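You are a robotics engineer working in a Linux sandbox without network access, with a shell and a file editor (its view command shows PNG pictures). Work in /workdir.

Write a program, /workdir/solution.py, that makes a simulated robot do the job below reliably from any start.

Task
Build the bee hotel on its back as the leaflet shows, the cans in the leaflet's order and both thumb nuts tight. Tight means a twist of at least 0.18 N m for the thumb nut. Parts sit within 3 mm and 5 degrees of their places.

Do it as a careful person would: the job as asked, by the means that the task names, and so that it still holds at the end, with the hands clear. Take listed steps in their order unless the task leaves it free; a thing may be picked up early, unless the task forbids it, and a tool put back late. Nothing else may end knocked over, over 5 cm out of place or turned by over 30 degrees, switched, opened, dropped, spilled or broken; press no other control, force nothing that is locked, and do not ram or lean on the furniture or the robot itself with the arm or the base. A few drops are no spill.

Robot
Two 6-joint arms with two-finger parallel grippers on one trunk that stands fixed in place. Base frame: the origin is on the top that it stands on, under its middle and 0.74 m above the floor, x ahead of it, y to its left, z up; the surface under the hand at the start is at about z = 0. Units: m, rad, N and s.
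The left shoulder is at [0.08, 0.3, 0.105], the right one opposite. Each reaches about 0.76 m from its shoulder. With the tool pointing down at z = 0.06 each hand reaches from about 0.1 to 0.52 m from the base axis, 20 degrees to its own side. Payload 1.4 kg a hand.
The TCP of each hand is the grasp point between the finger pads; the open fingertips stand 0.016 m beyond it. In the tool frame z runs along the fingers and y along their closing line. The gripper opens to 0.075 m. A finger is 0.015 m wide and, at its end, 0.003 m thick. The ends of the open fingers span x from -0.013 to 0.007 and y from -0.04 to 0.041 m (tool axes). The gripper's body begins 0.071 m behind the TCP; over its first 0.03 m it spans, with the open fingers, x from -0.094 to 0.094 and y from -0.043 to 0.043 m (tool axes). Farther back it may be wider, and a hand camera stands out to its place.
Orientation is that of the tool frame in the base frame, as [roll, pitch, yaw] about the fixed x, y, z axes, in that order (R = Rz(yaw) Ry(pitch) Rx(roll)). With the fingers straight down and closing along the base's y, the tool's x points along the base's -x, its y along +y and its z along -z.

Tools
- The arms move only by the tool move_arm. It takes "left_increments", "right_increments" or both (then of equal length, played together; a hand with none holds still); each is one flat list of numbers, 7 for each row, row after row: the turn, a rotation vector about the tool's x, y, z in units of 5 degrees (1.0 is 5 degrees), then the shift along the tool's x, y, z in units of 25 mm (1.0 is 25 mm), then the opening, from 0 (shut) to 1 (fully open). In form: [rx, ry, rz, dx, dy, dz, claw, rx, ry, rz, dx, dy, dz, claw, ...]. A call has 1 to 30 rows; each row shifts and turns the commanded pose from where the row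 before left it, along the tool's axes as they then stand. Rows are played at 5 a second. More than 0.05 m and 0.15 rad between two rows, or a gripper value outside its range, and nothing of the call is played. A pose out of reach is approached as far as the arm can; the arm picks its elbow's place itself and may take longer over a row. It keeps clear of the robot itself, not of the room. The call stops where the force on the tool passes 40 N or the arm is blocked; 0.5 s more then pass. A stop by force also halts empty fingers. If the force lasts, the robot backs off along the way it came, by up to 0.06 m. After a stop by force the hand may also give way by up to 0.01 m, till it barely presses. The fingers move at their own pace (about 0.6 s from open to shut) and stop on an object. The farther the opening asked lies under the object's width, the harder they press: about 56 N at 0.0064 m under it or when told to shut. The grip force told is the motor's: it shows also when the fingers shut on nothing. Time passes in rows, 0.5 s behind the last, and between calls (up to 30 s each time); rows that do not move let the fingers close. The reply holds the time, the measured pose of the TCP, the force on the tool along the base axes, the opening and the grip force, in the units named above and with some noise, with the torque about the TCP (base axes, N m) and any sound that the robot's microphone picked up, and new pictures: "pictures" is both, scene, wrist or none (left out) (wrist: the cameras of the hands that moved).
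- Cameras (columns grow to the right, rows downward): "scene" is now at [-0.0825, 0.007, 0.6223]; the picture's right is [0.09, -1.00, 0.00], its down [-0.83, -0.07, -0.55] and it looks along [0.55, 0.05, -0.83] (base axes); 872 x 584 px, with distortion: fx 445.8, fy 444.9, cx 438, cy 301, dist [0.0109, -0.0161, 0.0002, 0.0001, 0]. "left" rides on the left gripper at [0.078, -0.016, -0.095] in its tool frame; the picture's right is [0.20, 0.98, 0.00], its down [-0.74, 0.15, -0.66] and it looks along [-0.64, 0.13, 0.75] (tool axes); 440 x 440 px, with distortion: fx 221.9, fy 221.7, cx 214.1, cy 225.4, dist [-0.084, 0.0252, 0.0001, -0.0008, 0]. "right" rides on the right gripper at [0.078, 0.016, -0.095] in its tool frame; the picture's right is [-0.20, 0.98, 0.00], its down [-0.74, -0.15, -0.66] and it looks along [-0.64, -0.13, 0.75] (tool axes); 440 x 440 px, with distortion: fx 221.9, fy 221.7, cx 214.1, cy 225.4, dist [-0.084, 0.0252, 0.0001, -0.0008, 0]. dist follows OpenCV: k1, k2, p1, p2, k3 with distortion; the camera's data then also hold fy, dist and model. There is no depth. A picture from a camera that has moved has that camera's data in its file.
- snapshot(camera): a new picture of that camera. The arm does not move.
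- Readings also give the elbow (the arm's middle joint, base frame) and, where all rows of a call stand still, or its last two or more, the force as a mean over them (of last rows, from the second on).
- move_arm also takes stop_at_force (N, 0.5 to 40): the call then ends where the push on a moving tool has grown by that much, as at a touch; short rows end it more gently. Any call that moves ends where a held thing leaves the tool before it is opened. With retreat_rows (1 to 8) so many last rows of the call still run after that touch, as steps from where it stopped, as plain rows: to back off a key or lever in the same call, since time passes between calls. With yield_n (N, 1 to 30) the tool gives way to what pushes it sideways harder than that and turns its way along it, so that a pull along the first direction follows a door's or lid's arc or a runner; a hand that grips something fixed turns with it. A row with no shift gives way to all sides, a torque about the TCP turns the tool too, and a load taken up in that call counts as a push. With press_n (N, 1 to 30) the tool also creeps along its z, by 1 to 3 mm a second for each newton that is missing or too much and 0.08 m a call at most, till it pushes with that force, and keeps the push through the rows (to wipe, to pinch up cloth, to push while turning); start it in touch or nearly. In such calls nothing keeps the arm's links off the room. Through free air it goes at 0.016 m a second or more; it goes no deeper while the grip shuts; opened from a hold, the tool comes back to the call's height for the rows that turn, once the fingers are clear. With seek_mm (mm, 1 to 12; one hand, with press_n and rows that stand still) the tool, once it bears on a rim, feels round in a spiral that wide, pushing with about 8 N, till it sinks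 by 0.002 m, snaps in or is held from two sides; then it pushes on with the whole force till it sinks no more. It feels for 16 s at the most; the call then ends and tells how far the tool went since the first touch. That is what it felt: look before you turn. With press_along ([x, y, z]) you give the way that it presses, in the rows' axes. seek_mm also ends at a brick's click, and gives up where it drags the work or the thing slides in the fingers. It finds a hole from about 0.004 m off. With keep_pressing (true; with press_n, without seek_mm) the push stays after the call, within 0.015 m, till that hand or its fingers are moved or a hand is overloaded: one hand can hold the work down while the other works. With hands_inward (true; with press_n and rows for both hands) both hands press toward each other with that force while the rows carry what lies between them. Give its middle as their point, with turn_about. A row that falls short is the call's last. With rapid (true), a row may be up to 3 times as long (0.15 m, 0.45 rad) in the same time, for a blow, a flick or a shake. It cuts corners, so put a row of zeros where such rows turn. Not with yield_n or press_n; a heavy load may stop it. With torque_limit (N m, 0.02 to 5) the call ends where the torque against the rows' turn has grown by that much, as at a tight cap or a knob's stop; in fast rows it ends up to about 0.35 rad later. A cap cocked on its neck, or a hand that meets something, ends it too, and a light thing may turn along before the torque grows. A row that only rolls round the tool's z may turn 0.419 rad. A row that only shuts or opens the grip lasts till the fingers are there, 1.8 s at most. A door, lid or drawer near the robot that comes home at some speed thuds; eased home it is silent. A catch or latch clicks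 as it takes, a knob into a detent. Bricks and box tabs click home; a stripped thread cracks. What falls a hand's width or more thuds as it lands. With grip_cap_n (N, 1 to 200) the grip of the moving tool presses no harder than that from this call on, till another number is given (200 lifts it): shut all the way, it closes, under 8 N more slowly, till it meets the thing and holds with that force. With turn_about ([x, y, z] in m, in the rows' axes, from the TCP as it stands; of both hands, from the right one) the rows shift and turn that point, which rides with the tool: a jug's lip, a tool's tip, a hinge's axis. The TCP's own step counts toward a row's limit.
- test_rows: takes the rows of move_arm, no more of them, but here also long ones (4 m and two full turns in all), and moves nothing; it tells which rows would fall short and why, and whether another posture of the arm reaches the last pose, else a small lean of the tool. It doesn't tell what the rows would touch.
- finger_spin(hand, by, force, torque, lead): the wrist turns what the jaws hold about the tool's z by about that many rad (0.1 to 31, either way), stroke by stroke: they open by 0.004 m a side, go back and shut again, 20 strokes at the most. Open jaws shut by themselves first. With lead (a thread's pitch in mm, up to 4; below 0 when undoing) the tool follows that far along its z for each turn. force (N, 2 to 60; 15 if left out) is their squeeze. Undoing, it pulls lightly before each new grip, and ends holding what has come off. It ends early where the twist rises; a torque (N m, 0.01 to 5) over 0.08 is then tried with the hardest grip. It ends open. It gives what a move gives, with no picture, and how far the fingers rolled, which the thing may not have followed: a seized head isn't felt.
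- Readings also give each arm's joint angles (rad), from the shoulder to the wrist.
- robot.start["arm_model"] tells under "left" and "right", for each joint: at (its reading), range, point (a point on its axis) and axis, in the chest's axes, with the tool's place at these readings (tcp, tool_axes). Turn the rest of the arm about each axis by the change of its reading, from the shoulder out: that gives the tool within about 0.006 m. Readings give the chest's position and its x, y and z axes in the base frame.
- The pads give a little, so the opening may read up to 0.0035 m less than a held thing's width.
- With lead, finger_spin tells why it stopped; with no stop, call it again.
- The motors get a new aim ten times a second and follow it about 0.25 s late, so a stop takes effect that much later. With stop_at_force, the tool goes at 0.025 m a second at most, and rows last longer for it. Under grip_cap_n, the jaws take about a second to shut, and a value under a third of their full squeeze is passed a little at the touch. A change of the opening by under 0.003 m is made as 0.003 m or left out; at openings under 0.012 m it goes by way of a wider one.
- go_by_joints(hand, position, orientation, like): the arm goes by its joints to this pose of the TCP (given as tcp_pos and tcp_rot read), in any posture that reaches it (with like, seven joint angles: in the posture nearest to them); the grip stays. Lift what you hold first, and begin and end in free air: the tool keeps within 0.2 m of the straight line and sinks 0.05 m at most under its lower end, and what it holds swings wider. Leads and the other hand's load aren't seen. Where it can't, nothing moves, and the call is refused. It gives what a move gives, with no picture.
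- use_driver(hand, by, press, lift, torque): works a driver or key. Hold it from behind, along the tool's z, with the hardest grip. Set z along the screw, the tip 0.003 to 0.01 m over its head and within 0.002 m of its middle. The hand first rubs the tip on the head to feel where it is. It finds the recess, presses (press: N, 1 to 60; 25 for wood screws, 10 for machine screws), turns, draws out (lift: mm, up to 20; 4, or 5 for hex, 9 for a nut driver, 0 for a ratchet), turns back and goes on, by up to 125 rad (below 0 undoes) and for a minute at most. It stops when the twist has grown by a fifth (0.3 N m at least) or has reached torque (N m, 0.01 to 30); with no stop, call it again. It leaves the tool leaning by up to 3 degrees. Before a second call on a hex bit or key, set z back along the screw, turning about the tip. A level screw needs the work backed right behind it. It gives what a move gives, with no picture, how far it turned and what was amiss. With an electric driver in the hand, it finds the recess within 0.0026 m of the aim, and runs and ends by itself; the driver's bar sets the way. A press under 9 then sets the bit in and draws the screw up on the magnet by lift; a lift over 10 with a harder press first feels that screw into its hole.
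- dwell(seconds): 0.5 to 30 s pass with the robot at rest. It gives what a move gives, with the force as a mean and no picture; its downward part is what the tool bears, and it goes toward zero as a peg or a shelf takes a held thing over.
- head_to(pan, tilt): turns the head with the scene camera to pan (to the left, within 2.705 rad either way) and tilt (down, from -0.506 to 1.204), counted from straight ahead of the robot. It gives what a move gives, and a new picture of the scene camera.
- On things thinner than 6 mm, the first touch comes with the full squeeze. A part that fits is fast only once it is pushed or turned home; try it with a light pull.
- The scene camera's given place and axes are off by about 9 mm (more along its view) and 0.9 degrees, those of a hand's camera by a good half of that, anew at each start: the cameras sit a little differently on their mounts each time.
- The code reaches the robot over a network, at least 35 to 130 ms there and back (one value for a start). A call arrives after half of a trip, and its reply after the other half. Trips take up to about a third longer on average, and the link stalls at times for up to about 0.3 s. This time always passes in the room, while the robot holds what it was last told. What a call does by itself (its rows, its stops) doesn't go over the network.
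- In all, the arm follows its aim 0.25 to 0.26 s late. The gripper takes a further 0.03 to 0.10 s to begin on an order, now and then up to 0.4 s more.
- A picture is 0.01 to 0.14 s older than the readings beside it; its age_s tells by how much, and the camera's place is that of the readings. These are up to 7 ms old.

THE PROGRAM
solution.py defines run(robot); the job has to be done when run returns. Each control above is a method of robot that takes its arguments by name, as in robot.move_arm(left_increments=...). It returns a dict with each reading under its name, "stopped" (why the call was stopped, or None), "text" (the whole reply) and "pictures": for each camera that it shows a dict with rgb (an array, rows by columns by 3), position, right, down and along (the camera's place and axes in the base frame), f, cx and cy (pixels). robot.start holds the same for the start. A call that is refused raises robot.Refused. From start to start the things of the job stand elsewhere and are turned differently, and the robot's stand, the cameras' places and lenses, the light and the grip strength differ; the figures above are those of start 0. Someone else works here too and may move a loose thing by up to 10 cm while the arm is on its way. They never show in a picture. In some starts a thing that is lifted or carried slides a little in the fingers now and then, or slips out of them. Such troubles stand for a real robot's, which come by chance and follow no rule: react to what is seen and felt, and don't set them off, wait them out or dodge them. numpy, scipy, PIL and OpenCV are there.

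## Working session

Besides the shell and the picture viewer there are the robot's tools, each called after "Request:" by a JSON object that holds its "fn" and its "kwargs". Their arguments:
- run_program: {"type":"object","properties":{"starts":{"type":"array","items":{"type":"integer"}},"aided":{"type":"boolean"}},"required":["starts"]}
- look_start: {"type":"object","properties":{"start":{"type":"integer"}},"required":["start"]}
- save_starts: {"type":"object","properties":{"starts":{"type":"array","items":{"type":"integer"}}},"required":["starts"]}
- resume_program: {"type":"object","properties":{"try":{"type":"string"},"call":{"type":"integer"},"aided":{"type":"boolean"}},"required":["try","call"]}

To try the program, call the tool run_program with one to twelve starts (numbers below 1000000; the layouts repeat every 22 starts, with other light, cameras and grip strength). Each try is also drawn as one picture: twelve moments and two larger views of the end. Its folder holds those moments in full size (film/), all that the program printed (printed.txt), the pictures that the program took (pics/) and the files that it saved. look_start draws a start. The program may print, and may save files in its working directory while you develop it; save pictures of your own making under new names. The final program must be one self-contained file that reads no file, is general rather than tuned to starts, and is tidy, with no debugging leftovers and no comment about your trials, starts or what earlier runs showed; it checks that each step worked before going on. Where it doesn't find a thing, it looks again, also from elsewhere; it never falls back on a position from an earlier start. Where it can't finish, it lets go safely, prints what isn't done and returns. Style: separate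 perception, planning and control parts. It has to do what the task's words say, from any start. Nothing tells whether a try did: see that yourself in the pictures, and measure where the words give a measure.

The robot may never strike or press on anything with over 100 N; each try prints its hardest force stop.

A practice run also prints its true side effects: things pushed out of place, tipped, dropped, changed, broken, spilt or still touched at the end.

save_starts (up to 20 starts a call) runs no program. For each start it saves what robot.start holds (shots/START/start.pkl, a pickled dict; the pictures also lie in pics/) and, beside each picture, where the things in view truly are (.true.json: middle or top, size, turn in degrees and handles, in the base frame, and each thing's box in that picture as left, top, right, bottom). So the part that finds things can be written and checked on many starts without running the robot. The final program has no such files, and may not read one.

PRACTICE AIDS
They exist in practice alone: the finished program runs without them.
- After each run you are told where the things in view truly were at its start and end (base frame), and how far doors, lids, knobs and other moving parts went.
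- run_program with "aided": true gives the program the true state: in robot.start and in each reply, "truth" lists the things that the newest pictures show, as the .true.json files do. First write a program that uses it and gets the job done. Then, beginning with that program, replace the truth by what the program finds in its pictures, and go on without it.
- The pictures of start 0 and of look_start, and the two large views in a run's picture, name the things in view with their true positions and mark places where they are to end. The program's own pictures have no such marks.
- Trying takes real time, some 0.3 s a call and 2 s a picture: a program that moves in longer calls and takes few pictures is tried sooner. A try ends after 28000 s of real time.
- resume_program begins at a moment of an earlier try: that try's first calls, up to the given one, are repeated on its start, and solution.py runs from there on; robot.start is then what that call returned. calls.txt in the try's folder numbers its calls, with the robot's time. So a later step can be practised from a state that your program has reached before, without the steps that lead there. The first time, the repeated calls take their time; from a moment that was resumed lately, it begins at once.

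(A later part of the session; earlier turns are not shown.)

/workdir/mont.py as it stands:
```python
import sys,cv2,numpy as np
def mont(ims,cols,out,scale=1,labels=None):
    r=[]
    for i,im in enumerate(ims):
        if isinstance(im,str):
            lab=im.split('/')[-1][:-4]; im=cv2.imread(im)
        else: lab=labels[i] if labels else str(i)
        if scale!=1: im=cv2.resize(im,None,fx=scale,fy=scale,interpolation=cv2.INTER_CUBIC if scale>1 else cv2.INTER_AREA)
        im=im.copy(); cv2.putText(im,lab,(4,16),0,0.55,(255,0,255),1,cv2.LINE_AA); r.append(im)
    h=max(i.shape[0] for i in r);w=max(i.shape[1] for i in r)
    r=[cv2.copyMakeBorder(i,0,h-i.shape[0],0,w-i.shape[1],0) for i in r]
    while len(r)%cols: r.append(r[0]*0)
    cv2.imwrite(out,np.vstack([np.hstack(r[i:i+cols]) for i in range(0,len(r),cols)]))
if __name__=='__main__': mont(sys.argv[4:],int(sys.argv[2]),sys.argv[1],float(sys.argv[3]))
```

```bash
cd /workdir/runs/052_start101/pics && ls | grep scene.png | head -75 | tr '\n' ' '; echo; cat /workdir/src/h_plan.py
```

```text
000_scene.png 004_scene.png 005_scene.png 006_scene.png 007_scene.png 008_scene.png 009_scene.png 031_scene.png 034_scene.png 037_scene.png 042_scene.png 045_scene.png 048_scene.png 053_scene.png 056_scene.png 059_scene.png 062_scene.png 067_scene.png 070_scene.png 071_scene.png 1005_scene.png 1008_scene.png 1011_scene.png 1014_scene.png 1018_scene.png 1021_scene.png 1024_scene.png 1028_scene.png 1031_scene.png 1034_scene.png 1037_scene.png 1043_scene.png 1044_scene.png 1045_scene.png 1046_scene.png 1047_scene.png 1048_scene.png 1049_scene.png 104_scene.png 1050_scene.png 1065_scene.png 1068_scene.png 1071_scene.png 1074_scene.png 1078_scene.png 1081_scene.png 1084_scene.png 1088_scene.png 1091_scene.png 1094_scene.png 1097_scene.png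 1103_scene.png 1104_scene.png 1105_scene.png 1106_scene.png 1107_scene.png 1108_scene.png 1109_scene.png 1110_scene.png 1125_scene.png 1128_scene.png 1134_scene.png 1135_scene.png 1136_scene.png 1137_scene.png 1138_scene.png 1139_scene.png 1140_scene.png 1141_scene.png 1156_scene.png 1159_scene.png 1165_scene.png 1166_scene.png 1167_scene.png 1168_scene.png 


# ======================================================================================
# Planning: room round the things, grips and routes
# ======================================================================================

class Stuck(Exception):
    """The job cannot go on."""


class Setback(Exception):
    """A step has failed, and has to be planned afresh."""


@functools.lru_cache(maxsize=None)
def gripper_skin(opening):
    """Points on the fingertips, and on the rest of the hand."""
    solids = gripper_solids(opening)
    return skin(solids[:2], 6), np.vstack([skin(solids[2:4], 13), skin(solids[4::2], 18), skin(solids[5:6], 25)])


@functools.lru_cache(maxsize=None)
def thing_skin(kind, whole=False):
    """Points all over a part; of a long one just those near its foot, unless the whole is asked for."""
    points = skin(kind.shape.solids, float(np.clip(np.ptp(kind.shape.corners(), axis=0).max() / 12, 6, 9)))
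    return points[points[:, 2] < 0.3 * kind.height + 6] if kind.period and not whole else points


class Room(Relief):
    """The heights of all that stands on the table, each grown sideways by several margins."""

    MARGINS = np.array([0, 1, 2, 3, 5, 8, 12, 18])

    def __init__(self, world, without=()):
        super().__init__(world.obstacles(without))
        layers = [self.heights]
        for step in np.diff(self.MARGINS):
            layers.append(cv2.dilate(layers[-1], cv2.getStructuringElement(cv2.MORPH_ELLIPSE, (2 * step + 1,) * 2)))
        self.layers = np.stack(layers, -1).reshape(-1, len(layers))

    def around(self, poses, points, upward=1.0):
        """For each pose, the margin that its points keep; upward scales the margin from below. -1 if they touch."""
        points = apply_each(poses, points).astype(np.float32)
        cells = self.cells(points)
        heights = self.layers[cells[..., 0] * self.SIZE[1] + cells[..., 1]]
        kept = ((points[..., 2:] - heights).min(-2) >= upward * self.MARGINS).sum(-1)
        return np.r_[-1, self.MARGINS][kept]

    def headroom(self, kind, pose, margin):
        """How far a part has to rise from a pose until it has this margin all round."""
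        rises = np.arange(0, 130, 2.0)
        poses = np.array([shifted(pose, (rise + 1) * UP) for rise in rises])
        return rises[np.argmax(self.around(poses, thing_skin(kind), 0.0) >= margin)]

    def for_hand(self, poses, opening, upward=1.0):
        tips, body = gripper_skin(round(opening))
        return self.around(poses, tips, upward), self.around(poses, body)


def hand_pose(place, heading, pitch):
    """The fingers point down, leaning by pitch towards the heading, which the camera faces too."""
    return pose_of(turn([0, 0, heading]) @ turn([0, -pitch, 0]) @ np.diag([-1.0, 1, -1]), place)


def grip_on(kind, hold, pitch):
    """The tool in a thing's axes, with the fingertips as deep as its kind takes."""
    x, y, heading = hold
    pinch = 5.0 if kind.depth < 13 else 7.0
    height = kind.height - kind.depth + pinch * math.cos(pitch) + 7.5 * abs(math.sin(pitch))
    return hand_pose((x, y, height), heading, pitch) @ pose_of(None, (pinch - FINGERTIP) * UP)


def varied(grips, offset, tilt, rise):
    """Grips for tight corners: shifted along the pads, tilted sideways about the pinch, and raised."""
    along, pinch = unit(np.cross(grips[..., :3, 1], UP)), grips[..., :3, 3] + 10 * grips[..., :3, 2]
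    turns, grips = Rotation.from_rotvec(tilt * along.reshape(-1, 3)).as_matrix(), np.array(grips)
    grips[..., :3, :3] = turns.reshape(*along.shape, 3) @ grips[..., :3, :3]
    grips[..., :3, 3] = pinch - 10 * grips[..., :3, 2] + offset * along + rise * UP
    return grips


def aslant(kind, axis, degrees):
    """The pose of a part that touches the table, tilted about one of its own axes."""
    rotation = turn(degrees * DEG * axis)
    return pose_of(rotation, -(kind.shape.corners() @ rotation[2]).min() * UP)


def approach_opening(kind):
    return min(FULL_OPENING, kind.width + 12)


def pads_on(kind):
    """Where the fingers meet a part, in the tool's axes."""
    return np.array([(0, -kind.width / 2, 10), (0, kind.width / 2, 10)])


def release_opening(width):
    return width + 5.5


@dataclass(eq=False)
class Seat:
    """Where a part belongs, and how far it goes down from the rim to get there. No owner means the table."""
    owner: Thing
    local: np.ndarray
    depth: float = 0.0
    part: Thing = None
    tries: int = 0          # how often its part has been put right, or screwed on
    turns: float = 0.0      # how far a nut has been screwed on
    tight: bool = False

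    def pose(self):
        return self.owner.pose() @ self.local if self.owner else self.local

    def offset(self):
        """How far its part stands off sideways."""
        return np.linalg.norm(self.part.local[:2, 3] - self.local[:2, 3])


@dataclass(eq=False)
class Move:
    hand: str
    grip: np.ndarray    # the tool in the part's axes
    cost: float
    part: Thing = None
    seat: Seat = None
    makeshift: bool = False     # whether the grip only serves to get the part to a freer place


class Planner:
    PITCHES = np.array([-48, -42, -36, -30, -24, -12, 0, 6, 12, 18, 24, 30, 35, 42, 48, 58]) * DEG
    SLANTS = (0, 9, -9, 18, -18, 30, -30)   # degrees by which a part may be let go aslant on the table
    SPARE = 0.025       # the least distance of a joint from its limits
    FAIR = 6.0          # a move that costs more is worth a change of grip
    DEAR = 30.0         # and one that costs more than this is a last resort

    def __init__(self, world):
        self.world, self.failed, self.dice = world, [], np.random.default_rng(0)
        self.wrists = {hand: [(link, skin([solid], 25)) for link, solid in world.links[hand][-2:]] for hand in HANDS}

    def way_out(self, poses, sunk):
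        """The tool's shift for each mm that it rises: straight up, but along the fingers next to an arm's foot."""
        bases = np.array([tool.linkage.base[:2] for tool in self.world.tools.values()])
        beside = np.linalg.norm(poses[..., None, :2, 3] - bases, axis=-1).min(-1, keepdims=True) < (0 if sunk else 120)
        ways = np.where(beside, -poses[..., :3, 2], UP - poses[..., 2:3, 1] * poses[..., :3, 1])
        return ways / np.maximum(ways[..., 2:], 0.5)

    def costs(self, room, hand, poses, opening, lift):
        """What it costs to work with the tool at each pose and to leave it by this shift; infinite where it cannot."""
        tool, costs = self.world.tools[hand], np.full(poses.shape[:-2], np.inf)
        levels, spare = tool.joints_for(np.stack([poses, shifted(poses, lift)]))
        joints, spare = levels[0], spare.min(0)
        reached = spare > self.SPARE
        if reached.any():
            tips, body = room.for_hand(poses[reached], opening, 0.0)
            crowding = np.interp(tips, (0, 1, 3, 5), (12, 5, 1, 0)) + np.interp(body, (3, 8, 12, 18), (8, 2, 0.5, 0))
            costs[reached] = np.where((tips < 0) | (body < 3), np.inf, crowding) + np.interp(
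                spare[reached], (self.SPARE, 0.06, 0.12), (3, 0.7, 0)) + 0.15 * joints[reached, 5] ** 2
            gaps = np.minimum(*(self.elbow_room(hand, level[reached], opening) for level in levels))
            gaps = np.where(self.wrist_room(room, hand, joints[reached]) < 8, -np.inf, gaps)
            costs[reached] += np.where(gaps < -2, np.inf, np.interp(gaps, (-2, 1, 7, 16, 25), (20, 9, 4, 1.2, 0)))
        return costs

    def wrist_room(self, room, hand, joints):
        """For each posture, the margin that forearm and wrist keep from the things."""
        tool = self.world.tools[hand]
        frames = tool.root.pose() @ tool.linkage.frames(joints)
        return np.min([room.around(frames[:, link], points) for link, points in self.wrists[hand]], 0)

    def elbow_room(self, hand, joints, opening):
        """For each posture, how far gripper and wrist stay from where the robot would stop them to spare its body."""
        own, other = (self.world.tools[arm].linkage for arm in (hand, other_hand(hand)))
        readings = joints - self.world.tools[hand].error(joints)
        tools, pivots = own.forward(readings), own.hinges(readings)[0]
        points = guard_points(hand, opening) @ tools[:, :3, :3].transpose(0, 2, 1) + tools[:, None, :3, 3]
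        zones = [*BODY_ZONES, (pivots[:, None, 1], pivots[:, None, 2], 60),
                 (*other.hinges(self.parked(other_hand(hand)))[0][1:3], 88)]
        gaps = [distance_to_segment(points, start, end).min(1) - radius for start, end, radius in zones]
        gaps += [distance_to_segment(pivots[:, 3:], start, end).min(1) - radius - 45
                 for start, end, radius in BODY_ZONES]
        return np.min(gaps, 0)

    def grips(self, kind):
        """All grips, by hold and pitch, and then by the turns that leave the part the same."""
        grips = np.array([grip_on(kind, hold, pitch) for hold in kind.holds for pitch in self.PITCHES])
        return kind.turns() @ grips[:, None]

    def pick_costs(self, room, part, pose, sunk=0.0, grips=None):
        """For each hand, the cost of each grip on a part at this pose."""
        grips = self.grips(part.kind) if grips is None else grips
        poses, opening = pose @ grips, approach_opening(part.kind)
        slant, lift = (poses[..., 2, 1] / 0.2) ** 2, max(sunk + 8, 22) * self.way_out(poses, sunk)
        return {hand: self.costs(room, hand, poses, opening, lift) + slant + self.distrust(part, hand, grips)
                for hand in HANDS}

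    def righting_costs(self, room, kind):
        """For each hand and grip, what it costs to set a fallen part down here and there, turned towards standing."""
        stops = np.array([shifted(stop.pose(), 1.5 * UP) for stop in self.table_seats(room, kind.righted)[:30]])
        stops = (stops[:, None] @ kind.righted.turns()).reshape(-1, 4, 4)
        grips, opening = inverse(kind.quarter) @ self.grips(kind)[:, :1], release_opening(kind.width)
        costs, fit = {hand: np.full((len(grips), len(stops)), np.inf) for hand in HANDS}, grips[:, 0, 2, 2] < -0.5
        for hand, slant in itertools.product(HANDS, self.SLANTS[:3]):
            poses = stops @ aslant(kind.righted, kind.quarter[1, :3], slant) @ grips[fit]
            slanted = abs(slant) + self.costs(room, hand, poses, opening, 20 * UP)
            costs[hand][fit] = np.minimum(costs[hand][fit], slanted)
        return costs

    def place_costs(self, room, kind, seat):
        if kind.righted and seat.owner:
            return self.righting_costs(room, kind)
        lift, opening = (room.headroom(kind, seat.pose(), 4) + 6) * UP, release_opening(kind.width)
        poses = shifted(seat.pose(), 1.5 * UP) @ self.grips(kind)
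        return {hand: self.with_twist(kind, self.costs(room, hand, poses, opening, lift)) for hand in HANDS}

    @staticmethod
    def with_twist(kind, costs):
        """The costs by turn, for a part that has to be turned on clockwise from there."""
        return np.max([np.roll(costs, steps, -1) for steps in range(round(kind.twist / TURN_STEP) + 1)], 0)

    def distrust(self, part, hand, grips):
        """An extra cost for the grips that are like one that has failed on this part."""
        costs = 0.0
        for move in self.failed:
            if move.part is part and move.hand == hand:
                cosines = ((grips[..., :3, :3] * move.grip[:3, :3]).sum((-1, -2)) - 1) / 2
                costs = costs + 0.5 + max(4, move.cost / 2) * np.exp(8 * (cosines - 1))
        return costs

    def best_move(self, kind, picks, places):
        """The hand and the grip that suit both ends of a move best."""
        leaning = np.tile((self.PITCHES / (20 * DEG)) ** 2, len(kind.holds))
        totals = np.array([picks[hand] + (places[hand].min(1) + leaning)[:, None] for hand in HANDS])
        hand, *grip = np.unravel_index(totals.argmin(), totals.shape)
        return Move(HANDS[hand], self.grips(kind)[tuple(grip)], totals.min())

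    def table_seats(self, room, kind):
        """Free places between the arms, where a part can change hands."""
        yaws = np.arange(0, kind.period - 0.1, 30 * DEG) if kind.period else [0.0]
        poses = level_poses([(*place, yaw) for place in grid(110, 410, -220, 260, 20).reshape(-1, 2) for yaw in yaws])
        kept = room.around(level_pose(0, 0, 1) @ poses, thing_skin(kind), 0.0)
        free = self.dice.permutation(np.flatnonzero(kept >= 18))
        return [Seat(None, poses[index]) for index in free[:120]]

    def onward(self, room, part, stop, places):
        """The cost of taking a part from a stop on the table to its seat."""
        return self.best_move(part.kind, self.pick_costs(room, part, stop.pose()), places).cost

    def share_out(self, parts, seats):
        """Shares the parts out among the seats, and gives the next move: straight there, or by way of the table."""
        kind, room, cleared = parts[0].kind, Room(self.world), Room(self.world, parts)
        picks = [self.pick_costs(room, part, part.pose(), cleared.headroom(kind, part.pose(), 1)) for part in parts]
        places = [self.place_costs(cleared if len(parts) == 1 else room, kind, seat) for seat in seats]
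        moves = [[self.best_move(kind, pick, place) for place in places] for pick in picks]
        costs = np.array([[min(move.cost, self.DEAR) for move in row] for row in moves])
        pairs = zip(*linear_sum_assignment(costs ** 2))
        for i, j in sorted(pairs, key=lambda pair: (costs[pair] > self.FAIR, -costs[pair])):
            best = replace(moves[i][j], part=parts[i], seat=seats[j])
            if best.cost > self.FAIR:
                for stop in self.table_seats(Room(self.world, [parts[i]]), kind):
                    first = self.best_move(kind, picks[i], self.pick_costs(room, parts[i], stop.pose()))
                    if first.cost + 3 < best.cost:
                        cost = first.cost + 3 + self.onward(room, parts[i], stop, places[j])
                        best = replace(first, cost=cost, part=parts[i], seat=stop) if cost < best.cost else best
            if best.cost < np.inf:
                break
        return best

    def easiest_pick(self, part, variations):
        """The move that just gets a part off its place at the least cost, with the grips varied in these ways."""
        room, sunk, moves = Room(self.world), Room(self.world, [part]).headroom(part.kind, part.pose(), 1), []
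        for offset, tilt, rise in variations:
            grips = varied(self.grips(part.kind), offset, tilt * DEG, rise + abs(tilt) / 12)
            for hand, costs in self.pick_costs(room, part, part.pose(), sunk, grips).items():
                costs = costs + (abs(offset) + abs(tilt) / 8 + rise) ** 2 / 4
                grip = grips.reshape(-1, 4, 4)[costs.argmin()]
                moves.append(Move(hand, grip, costs.min(), part, Seat(None, part.pose())))
        return min(moves, key=lambda move: move.cost)

    def next_move(self, parts, seats):
        """The next move: with the usual grips where they serve. Its cost is infinite if there is none."""
        best = self.share_out(parts, seats)
        if best.cost > self.DEAR:
            variations = itertools.product((0, -3, 3, -6, 6), (0, -7, 7, -13, 13), (0, 0.3 * best.part.kind.depth))
            unusual = self.easiest_pick(best.part, variations)
            if unusual.cost + self.FAIR < self.easiest_pick(best.part, [(0, 0, 0)]).cost:
                return replace(unusual, makeshift=True)
        return best

    def rake_for(self, part):
        """A hand and a path by which its shut fingers draw a part out into the open; None if there is none."""
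        room, relief, tips = Room(self.world, [part]), Relief(self.world.obstacles()), gripper_skin(0)[0]
        points, ways = apply(part.pose(), thing_skin(part.kind, True)), at_height(circle(1, 16), 0)
        middle, top = points.mean(0) * (1, 1, 0), points[:, 2].max()
        gains = np.mean([room.around(level_poses(step * ways), points + UP, 0.0) for step in (6, 14, 22, 30, 45)], 0)
        options = [(hand_pose(middle - back * way, heading, pitch * DEG), (back + 25) * way, gain)
                   for way, gain in zip(ways, gains) if gain >= gains.max() - 3
                   for back in np.multiply((0.1, 0.4, 0.7, 1.0), ((middle - points) @ way).max() + 6)
                   for heading in np.arange(24) * TURN_STEP for pitch in (-24, 0, 12, 24, 35)]
        starts, strokes, gains = map(np.array, zip(*options))
        starts = starts @ pose_of(None, -FINGERTIP * UP)
        paths = np.array([shifted(starts, share * strokes) for share in np.linspace(0, 1, 9)])
        on_part, beside = (np.array([ground.rested(poses, tips)[0][:, 2, 3] for poses in paths])
                           for ground in (relief, room))
        paths[..., 2, 3] = np.maximum(np.clip(on_part - 4.5, on_part[0] - 10, on_part[0] - 3), beside + 2.5)
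        hooks = np.minimum(top - apply_each(paths[0], FINGERTIP * UP[None])[:, 0, 2], 12)
        merits = hooks + 0.5 * gains + self.dice.normal(size=len(gains))
        costs = np.array([self.costs(room, hand, paths[::2], 0, 25 * UP).max(0) - merits for hand in HANDS])
        hand, best = np.unravel_index(costs.argmin(), costs.shape)
        note("rake", HANDS[hand], paths[0, best], tuple(strokes[best]), costs.min())  #dev
        return (HANDS[hand], paths[:, best]) if costs.min() < np.inf else None

    def stop_for(self, hand, seat):
        """A place on the table for the held part, from which it can go on to its seat; aslant if need be."""
        room, part = Room(self.world), self.world.tools[hand].held
        places, stops = self.place_costs(room, part.kind, seat), self.table_seats(room, part.kind)
        for slant in self.SLANTS:
            tilt = aslant(part.kind, part.local[1, :3], slant)
            costs = np.array([self.turn_at(room, hand, Seat(None, stop.local @ tilt))[1] for stop in stops])
            for index in np.flatnonzero(costs < np.inf):
                costs[index] += min(self.onward(room, part, stops[index], places), 50)
            if costs.min(initial=np.inf) < np.inf:
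                return Seat(None, stops[costs.argmin()].local @ tilt)
        raise Stuck(f"there is no place to put the {part.kind.name} down")

    def turn_at(self, room, hand, seat):
        """The turn of the held part in its seat that suits the hand best."""
        tool = self.world.tools[hand]
        kind, turns = tool.held.kind, tool.held.kind.turns()
        poses = shifted(seat.pose(), 4 * UP) @ turns @ inverse(tool.held.local)
        lift = (room.headroom(kind, seat.pose(), 4) + 1) * UP
        costs = self.with_twist(kind, self.costs(room, hand, poses, release_opening(tool.gap) - 2, lift))
        return turns[costs.argmin()], costs.min()

    def sweep(self, nut, widest):
        """The best way to turn a nut: a hand, its grip, and the headings at which a stroke begins and ends."""
        room, best, least = Room(self.world, [nut]), None, np.inf
        poses = level_pose(*nut.pose()[:2, 3], WALL + ROOF_THICKNESS) @ self.grips(NUT)
        for hand in HANDS:
            costs = self.costs(room, hand, poses, approach_opening(NUT), (THREAD + 18) * UP)
            for steps in range(2, 1 + round(widest / TURN_STEP)):
                totals = (np.max([np.roll(costs, step, -1) for step in range(steps + 1)], 0)
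                          + (self.PITCHES[:, None] / (20 * DEG)) ** 2 + 24 / steps)
                pitch, first = np.unravel_index(totals.argmin(), totals.shape)
                if totals.min() < least:
                    grip = grip_on(NUT, NUT.holds[0], self.PITCHES[pitch])
                    best, least = (hand, grip, first * TURN_STEP, (first - steps) * TURN_STEP), totals.min()
        if best is None:
            raise Stuck("no hand can turn the thumb nut")
        return best

    def reachable(self, hand, pose, pivot):
        """Joints for a pose, leaned outwards about a point of the tool as little as the arm needs; or None."""
        tool, point = self.world.tools[hand], apply(pose, pivot)
        axis = np.cross(unit((pose[:3, 3] - tool.linkage.base) * (1, 1, 0)), UP)
        leaned = np.tile(pose, (31, 1, 1))
        leaned[:, :3, :3] = Rotation.from_rotvec(np.outer(np.arange(31) * 1.5 * DEG, axis)).as_matrix() @ pose[:3, :3]
        leaned[:, :3, 3] = point - leaned[:, :3, :3] @ pivot
        joints, spare = tool.joints_for(leaned)
        return joints[np.argmax(spare > 0.02)] if (spare > 0.02).any() else None

    def lowest_point(self, hand):
        """The middle of the held part's foot, or of the fingertips, in the tool's axes."""
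        part = self.world.tools[hand].held
        return part.local[:3, 3] if part else FINGERTIP * UP

    @staticmethod
    def leg_length(start, end):
        return np.abs((end - start) * (420, 350, 300, 200, 150, 90)).max(-1)

    def leg_toll(self, room, hand, start, end, leaving):
        """For coming close to things on a straight move of the joints; infinite if it touches, except on leaving."""
        tool, part = self.world.tools[hand], self.world.tools[hand].held
        postures = np.linspace(start, end, 2 + int(self.leg_length(start, end) / 6))[1:]
        poses = tool.pose_at(postures)
        kept = np.min([*room.for_hand(poses, tool.opening), self.wrist_room(room, hand, postures)], 0)
        if part:
            kept = np.minimum(kept, room.around(poses @ part.local, thing_skin(part.kind, part.has_fallen)))
        if (kept[3 if leaving else 0:] < 0).any():
            return np.inf
        kept = np.minimum(kept, self.elbow_room(hand, postures, tool.opening) + 3)
        return np.interp(kept, (-1, 0, 3, 8, 12, 18), (3000, 500, 120, 30, 8, 0)).sum()

    def detours(self, hand, joints):
        """Postures above a given one: with the hand turned the same way, and with the fingers straight down."""
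        tool, pivot = self.world.tools[hand], self.lowest_point(hand)
        pose, base = tool.pose_at(joints), tool.linkage.base
        inward = unit((base - pose[:3, 3]) * (1, 1, 0))
        room_inward = max(0.0, (base - pose[:3, 3]) @ inward - 230)
        poses = [shifted(pose, up * UP + min(back, room_inward) * inward)
                 for up, back in ((25, 0), (50, 0), (80, 0), (115, 0), (50, 50), (90, 70), (130, 140))]
        poses += [hand_pose(base + height * UP - reach * inward, yaw_of(pose) + math.pi, 0)
                  for reach, height in ((260, 190), (340, 190), (280, 250))]
        return [via for via in (self.reachable(hand, each, pivot) for each in poses) if via is not None]

    def route(self, room, hand, goal):
        """Joint postures that lead from where the arm is to the goal, round and over the things."""
        start = self.world.tools[hand].joints()
        postures = np.array([start, goal, *self.detours(hand, start), *self.detours(hand, goal)])
        costs, checked = self.leg_length(postures[:, None], postures) + 20, set()
        while True:
            totals, previous = dijkstra(costs, indices=0, return_predecessors=True)
            if totals[1] == np.inf:
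                raise Setback(f"the {hand} hand has no free way there")
            stops = [1]
            while stops[0]:
                stops.insert(0, previous[stops[0]])
            legs = set(zip(stops, stops[1:])) - checked
            if not legs:
                note("route", hand, totals[1], len(stops) - 1, len(checked))  #dev
                return list(postures[stops[1:]])
            for first, last in legs:
                costs[first, last] += self.leg_toll(room, hand, postures[first], postures[last], first == 0)
            checked |= legs

    def parked(self, hand):
        """A posture that is out of the other arm's way and out of the scene camera's view."""
        linkage, heading = self.world.tools[hand].linkage, (65 if hand == "left" else -65) * DEG
        place = linkage.base + (230 * math.cos(heading), 230 * math.sin(heading), 175)
        return linkage.solve(hand_pose(place, heading, 0))[0]

    def viewpoint(self, room, hand, point, roll=0.0, steep=False):
        """Joints from which the hand's camera sees a point, the wrist rolled, if asked from right above; or None."""
        tool = self.world.tools[hand]
        heading = math.atan2(*(point - tool.linkage.base)[1::-1])
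        options = itertools.product((0, 12, 24, 36, -15, -30), (-60, -25, 10, -110), (130, 169, 104), (0, -0.4, 0.4))
        poses = np.array([pose_of(turn([0, 0, heading]) @ turn([0, -lean * DEG, 0]), point)
                          @ hand_pose((0, 0, 0), roll + extra, 0) @ pose_of(None, (-ahead, 0, -distance))
                          for lean, ahead, distance, extra in options])
        joints, spare = tool.joints_for(poses)
        kept = np.min([*room.for_hand(shifted(poses, -15 * UP), tool.opening),
                       self.elbow_room(hand, joints, tool.opening)], 0)
        good = (spare > 0.04) & (kept >= 18)
        steepness = np.minimum(unit((poses @ self.world.mounts[hand])[:, :3, 3] - point)[:, 2], 0.95)
        note("view", hand, float(np.max(good * steepness))) if steep else None  #dev
        return joints[np.argmax(good * steepness if steep else good)] if good.any() else None
```

```bash
cd /workdir/runs/052_start100/pics && python3 /workdir/mont.py /workdir/tmp/m.png 3 0.55 732_right.png 738_scene.png 741_right.png 742_scene.png 745_scene.png 748_right.png 762_scene.png 768_left.png 770_scene.png 852_scene.png 856_left.png 859_left.png; ls | grep png | sort -n | tail -28 | tr '\n' ' '; cd ../../052_start101/pics; echo; ls | grep png | sort -n | sed -n 190,300p | tr '\n' ' '
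```

```text
785_left.png 790_right.png 792_right.png 796_scene.png 800_right.png 801_scene.png 804_scene.png 805_scene.png 806_scene.png 807_scene.png 808_scene.png 809_scene.png 812_left.png 814_left.png 819_right.png 821_right.png 825_scene.png 828_left.png 830_left.png 835_left.png 838_left.png 840_left.png 842_left.png 851_left.png 852_scene.png 856_left.png 859_left.png 864_left.png 
640_left.png 641_left.png 642_scene.png 645_scene.png 646_scene.png 647_scene.png 648_scene.png 649_scene.png 650_scene.png 651_scene.png 652_scene.png 655_left.png 657_left.png 662_right.png 664_right.png 668_scene.png 670_left.png 671_scene.png 673_left.png 674_scene.png 676_left.png 677_scene.png 680_right.png 681_scene.png 683_right.png 684_scene.png 686_right.png 687_scene.png 690_left.png 691_scene.png 693_left.png 694_scene.png 696_left.png 697_scene.png 699_left.png 700_scene.png 702_left.png 704_left.png 706_scene.png 707_scene.png 708_scene.png 709_scene.png 710_scene.png 711_scene.png 712_scene.png 713_scene.png 716_left.png 718_left.png 723_right.png 725_right.png 728_scene.png 730_left.png 731_scene.png 733_left.png 735_left.png 737_scene.png 738_scene.png 739_scene.png 740_scene.png 741_scene.png 742_scene.png 743_scene.png 744_scene.png 747_left.png 749_left.png 754_right.png 756_right.png 759_scene.png 761_left.png 762_scene.png 764_left.png 766_left.png 768_scene.png 769_scene.png 770_scene.png 771_scene.png 772_scene.png 773_scene.png 774_scene.png 775_scene.png 778_left.png 780_left.png 785_right.png 787_right.png 790_scene.png 792_left.png 793_scene.png 795_left.png 796_scene.png 798_left.png 799_scene.png 802_right.png 803_scene.png 805_right.png 806_scene.png 808_right.png 809_scene.png 812_left.png 813_scene.png 815_left.png 816_scene.png 818_left.png 819_scene.png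 821_left.png 822_scene.png 824_left.png 826_left.png 828_scene.png 829_scene.png 830_scene.png 831_scene.png 
```

View /workdir/tmp/m.png

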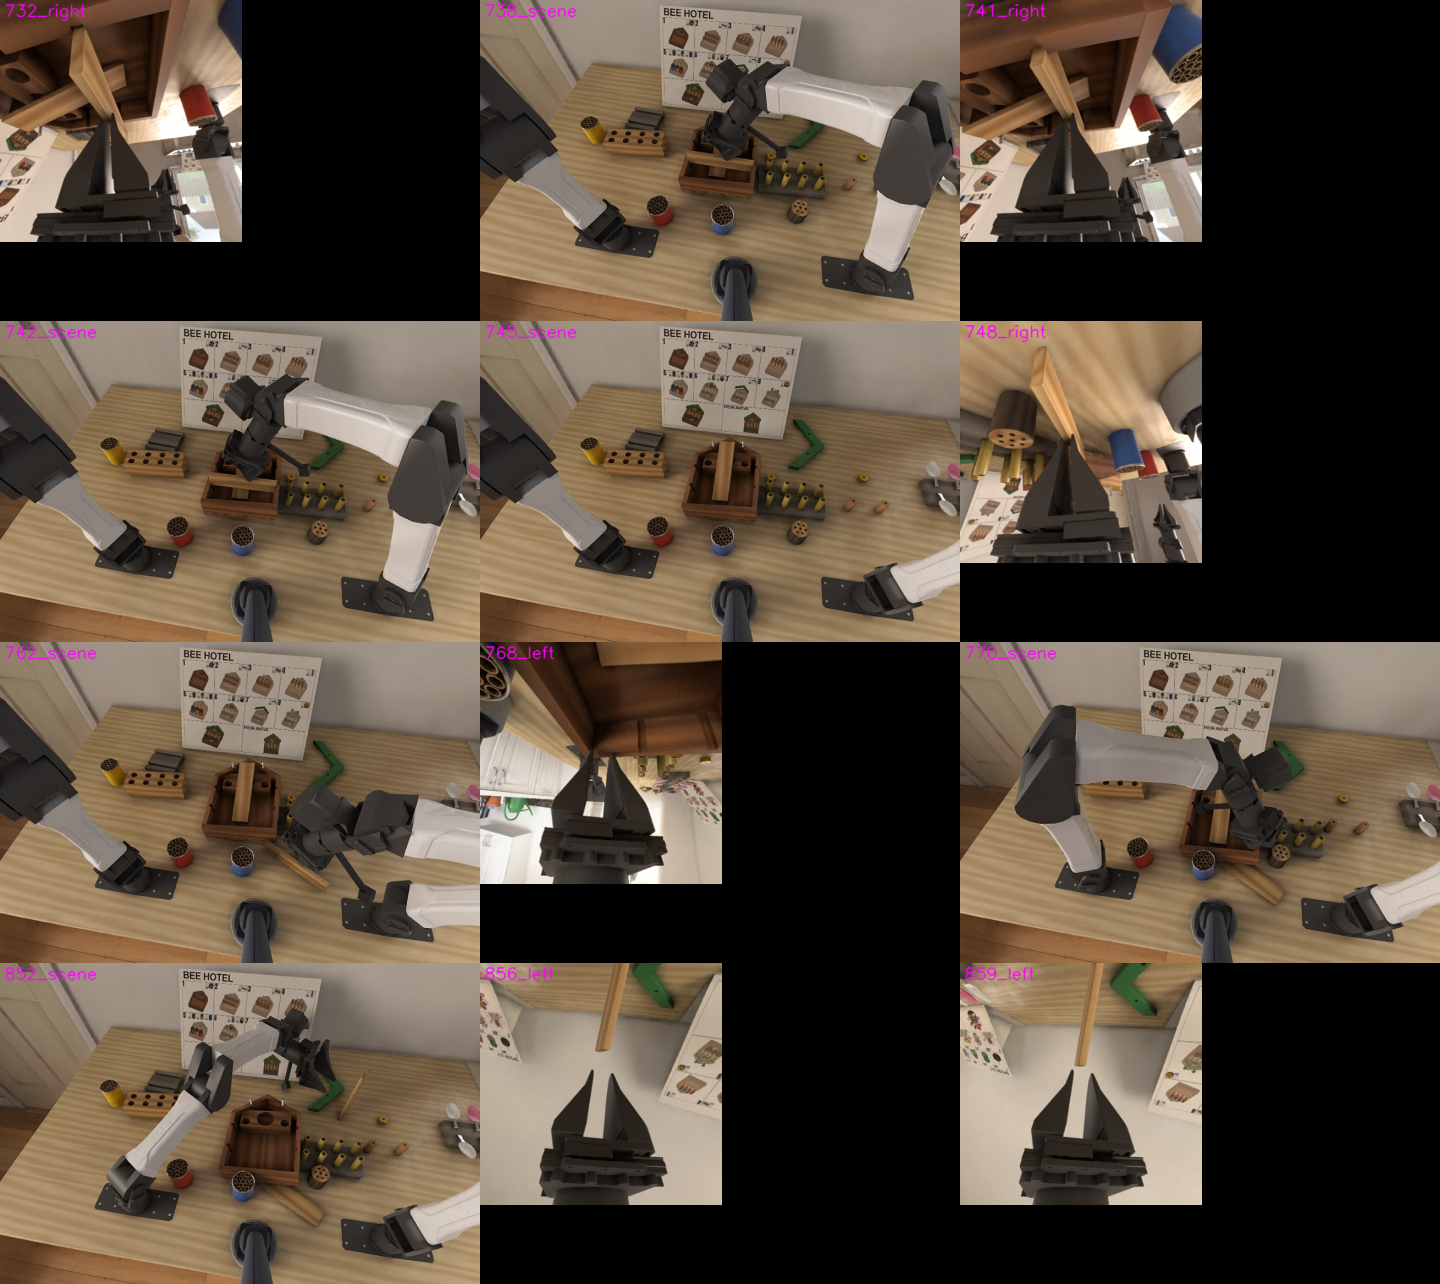

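```bash
cd /workdir/runs/052_start101/pics; ls | grep png | sort -n | sed -n 140,190p | tr '\n' ' '; python3 /workdir/mont.py /workdir/tmp/m.png 4 0.8 638_left.png 640_left.png 641_left.png 655_left.png 657_left.png 662_right.png 664_right.png 693_left.png 696_left.png 699_left.png 702_left.png 704_left.png 2>&1 | tail -1
```

```text
473_scene.png 479_right.png 481_right.png 486_right.png 490_scene.png 493_scene.png 494_scene.png 495_scene.png 496_scene.png 497_scene.png 498_scene.png 501_left.png 503_left.png 509_right.png 511_right.png 514_scene.png 518_left.png 521_left.png 526_left.png 528_left.png 530_left.png 536_left.png 537_scene.png 540_left.png 542_left.png 547_left.png 549_left.png 551_left.png 555_left.png 564_left.png 565_scene.png 571_right.png 573_right.png 578_right.png 580_right.png 582_right.png 584_right.png 592_right.png 601_right.png 603_right.png 605_right.png 606_scene.png 609_right.png 611_right.png 618_right.png 620_right.png 622_right.png 624_right.png 634_right.png 635_scene.png 640_left.png 
```

```bash
cd /workdir/runs/052_start101/pics; python3 /workdir/mont.py /workdir/tmp/m.png 3 0.55 473_scene.png 490_scene.png 514_scene.png 606_scene.png 635_scene.png 642_scene.png;  python3 /workdir/mont.py /workdir/tmp/m2.png 4 0.8 640_left.png 641_left.png 655_left.png 657_left.png 662_right.png 664_right.png 693_left.png 696_left.png 699_left.png 702_left.png 704_left.png 686_right.png 2>&1 | tail -1
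```

```text
(no output)
```

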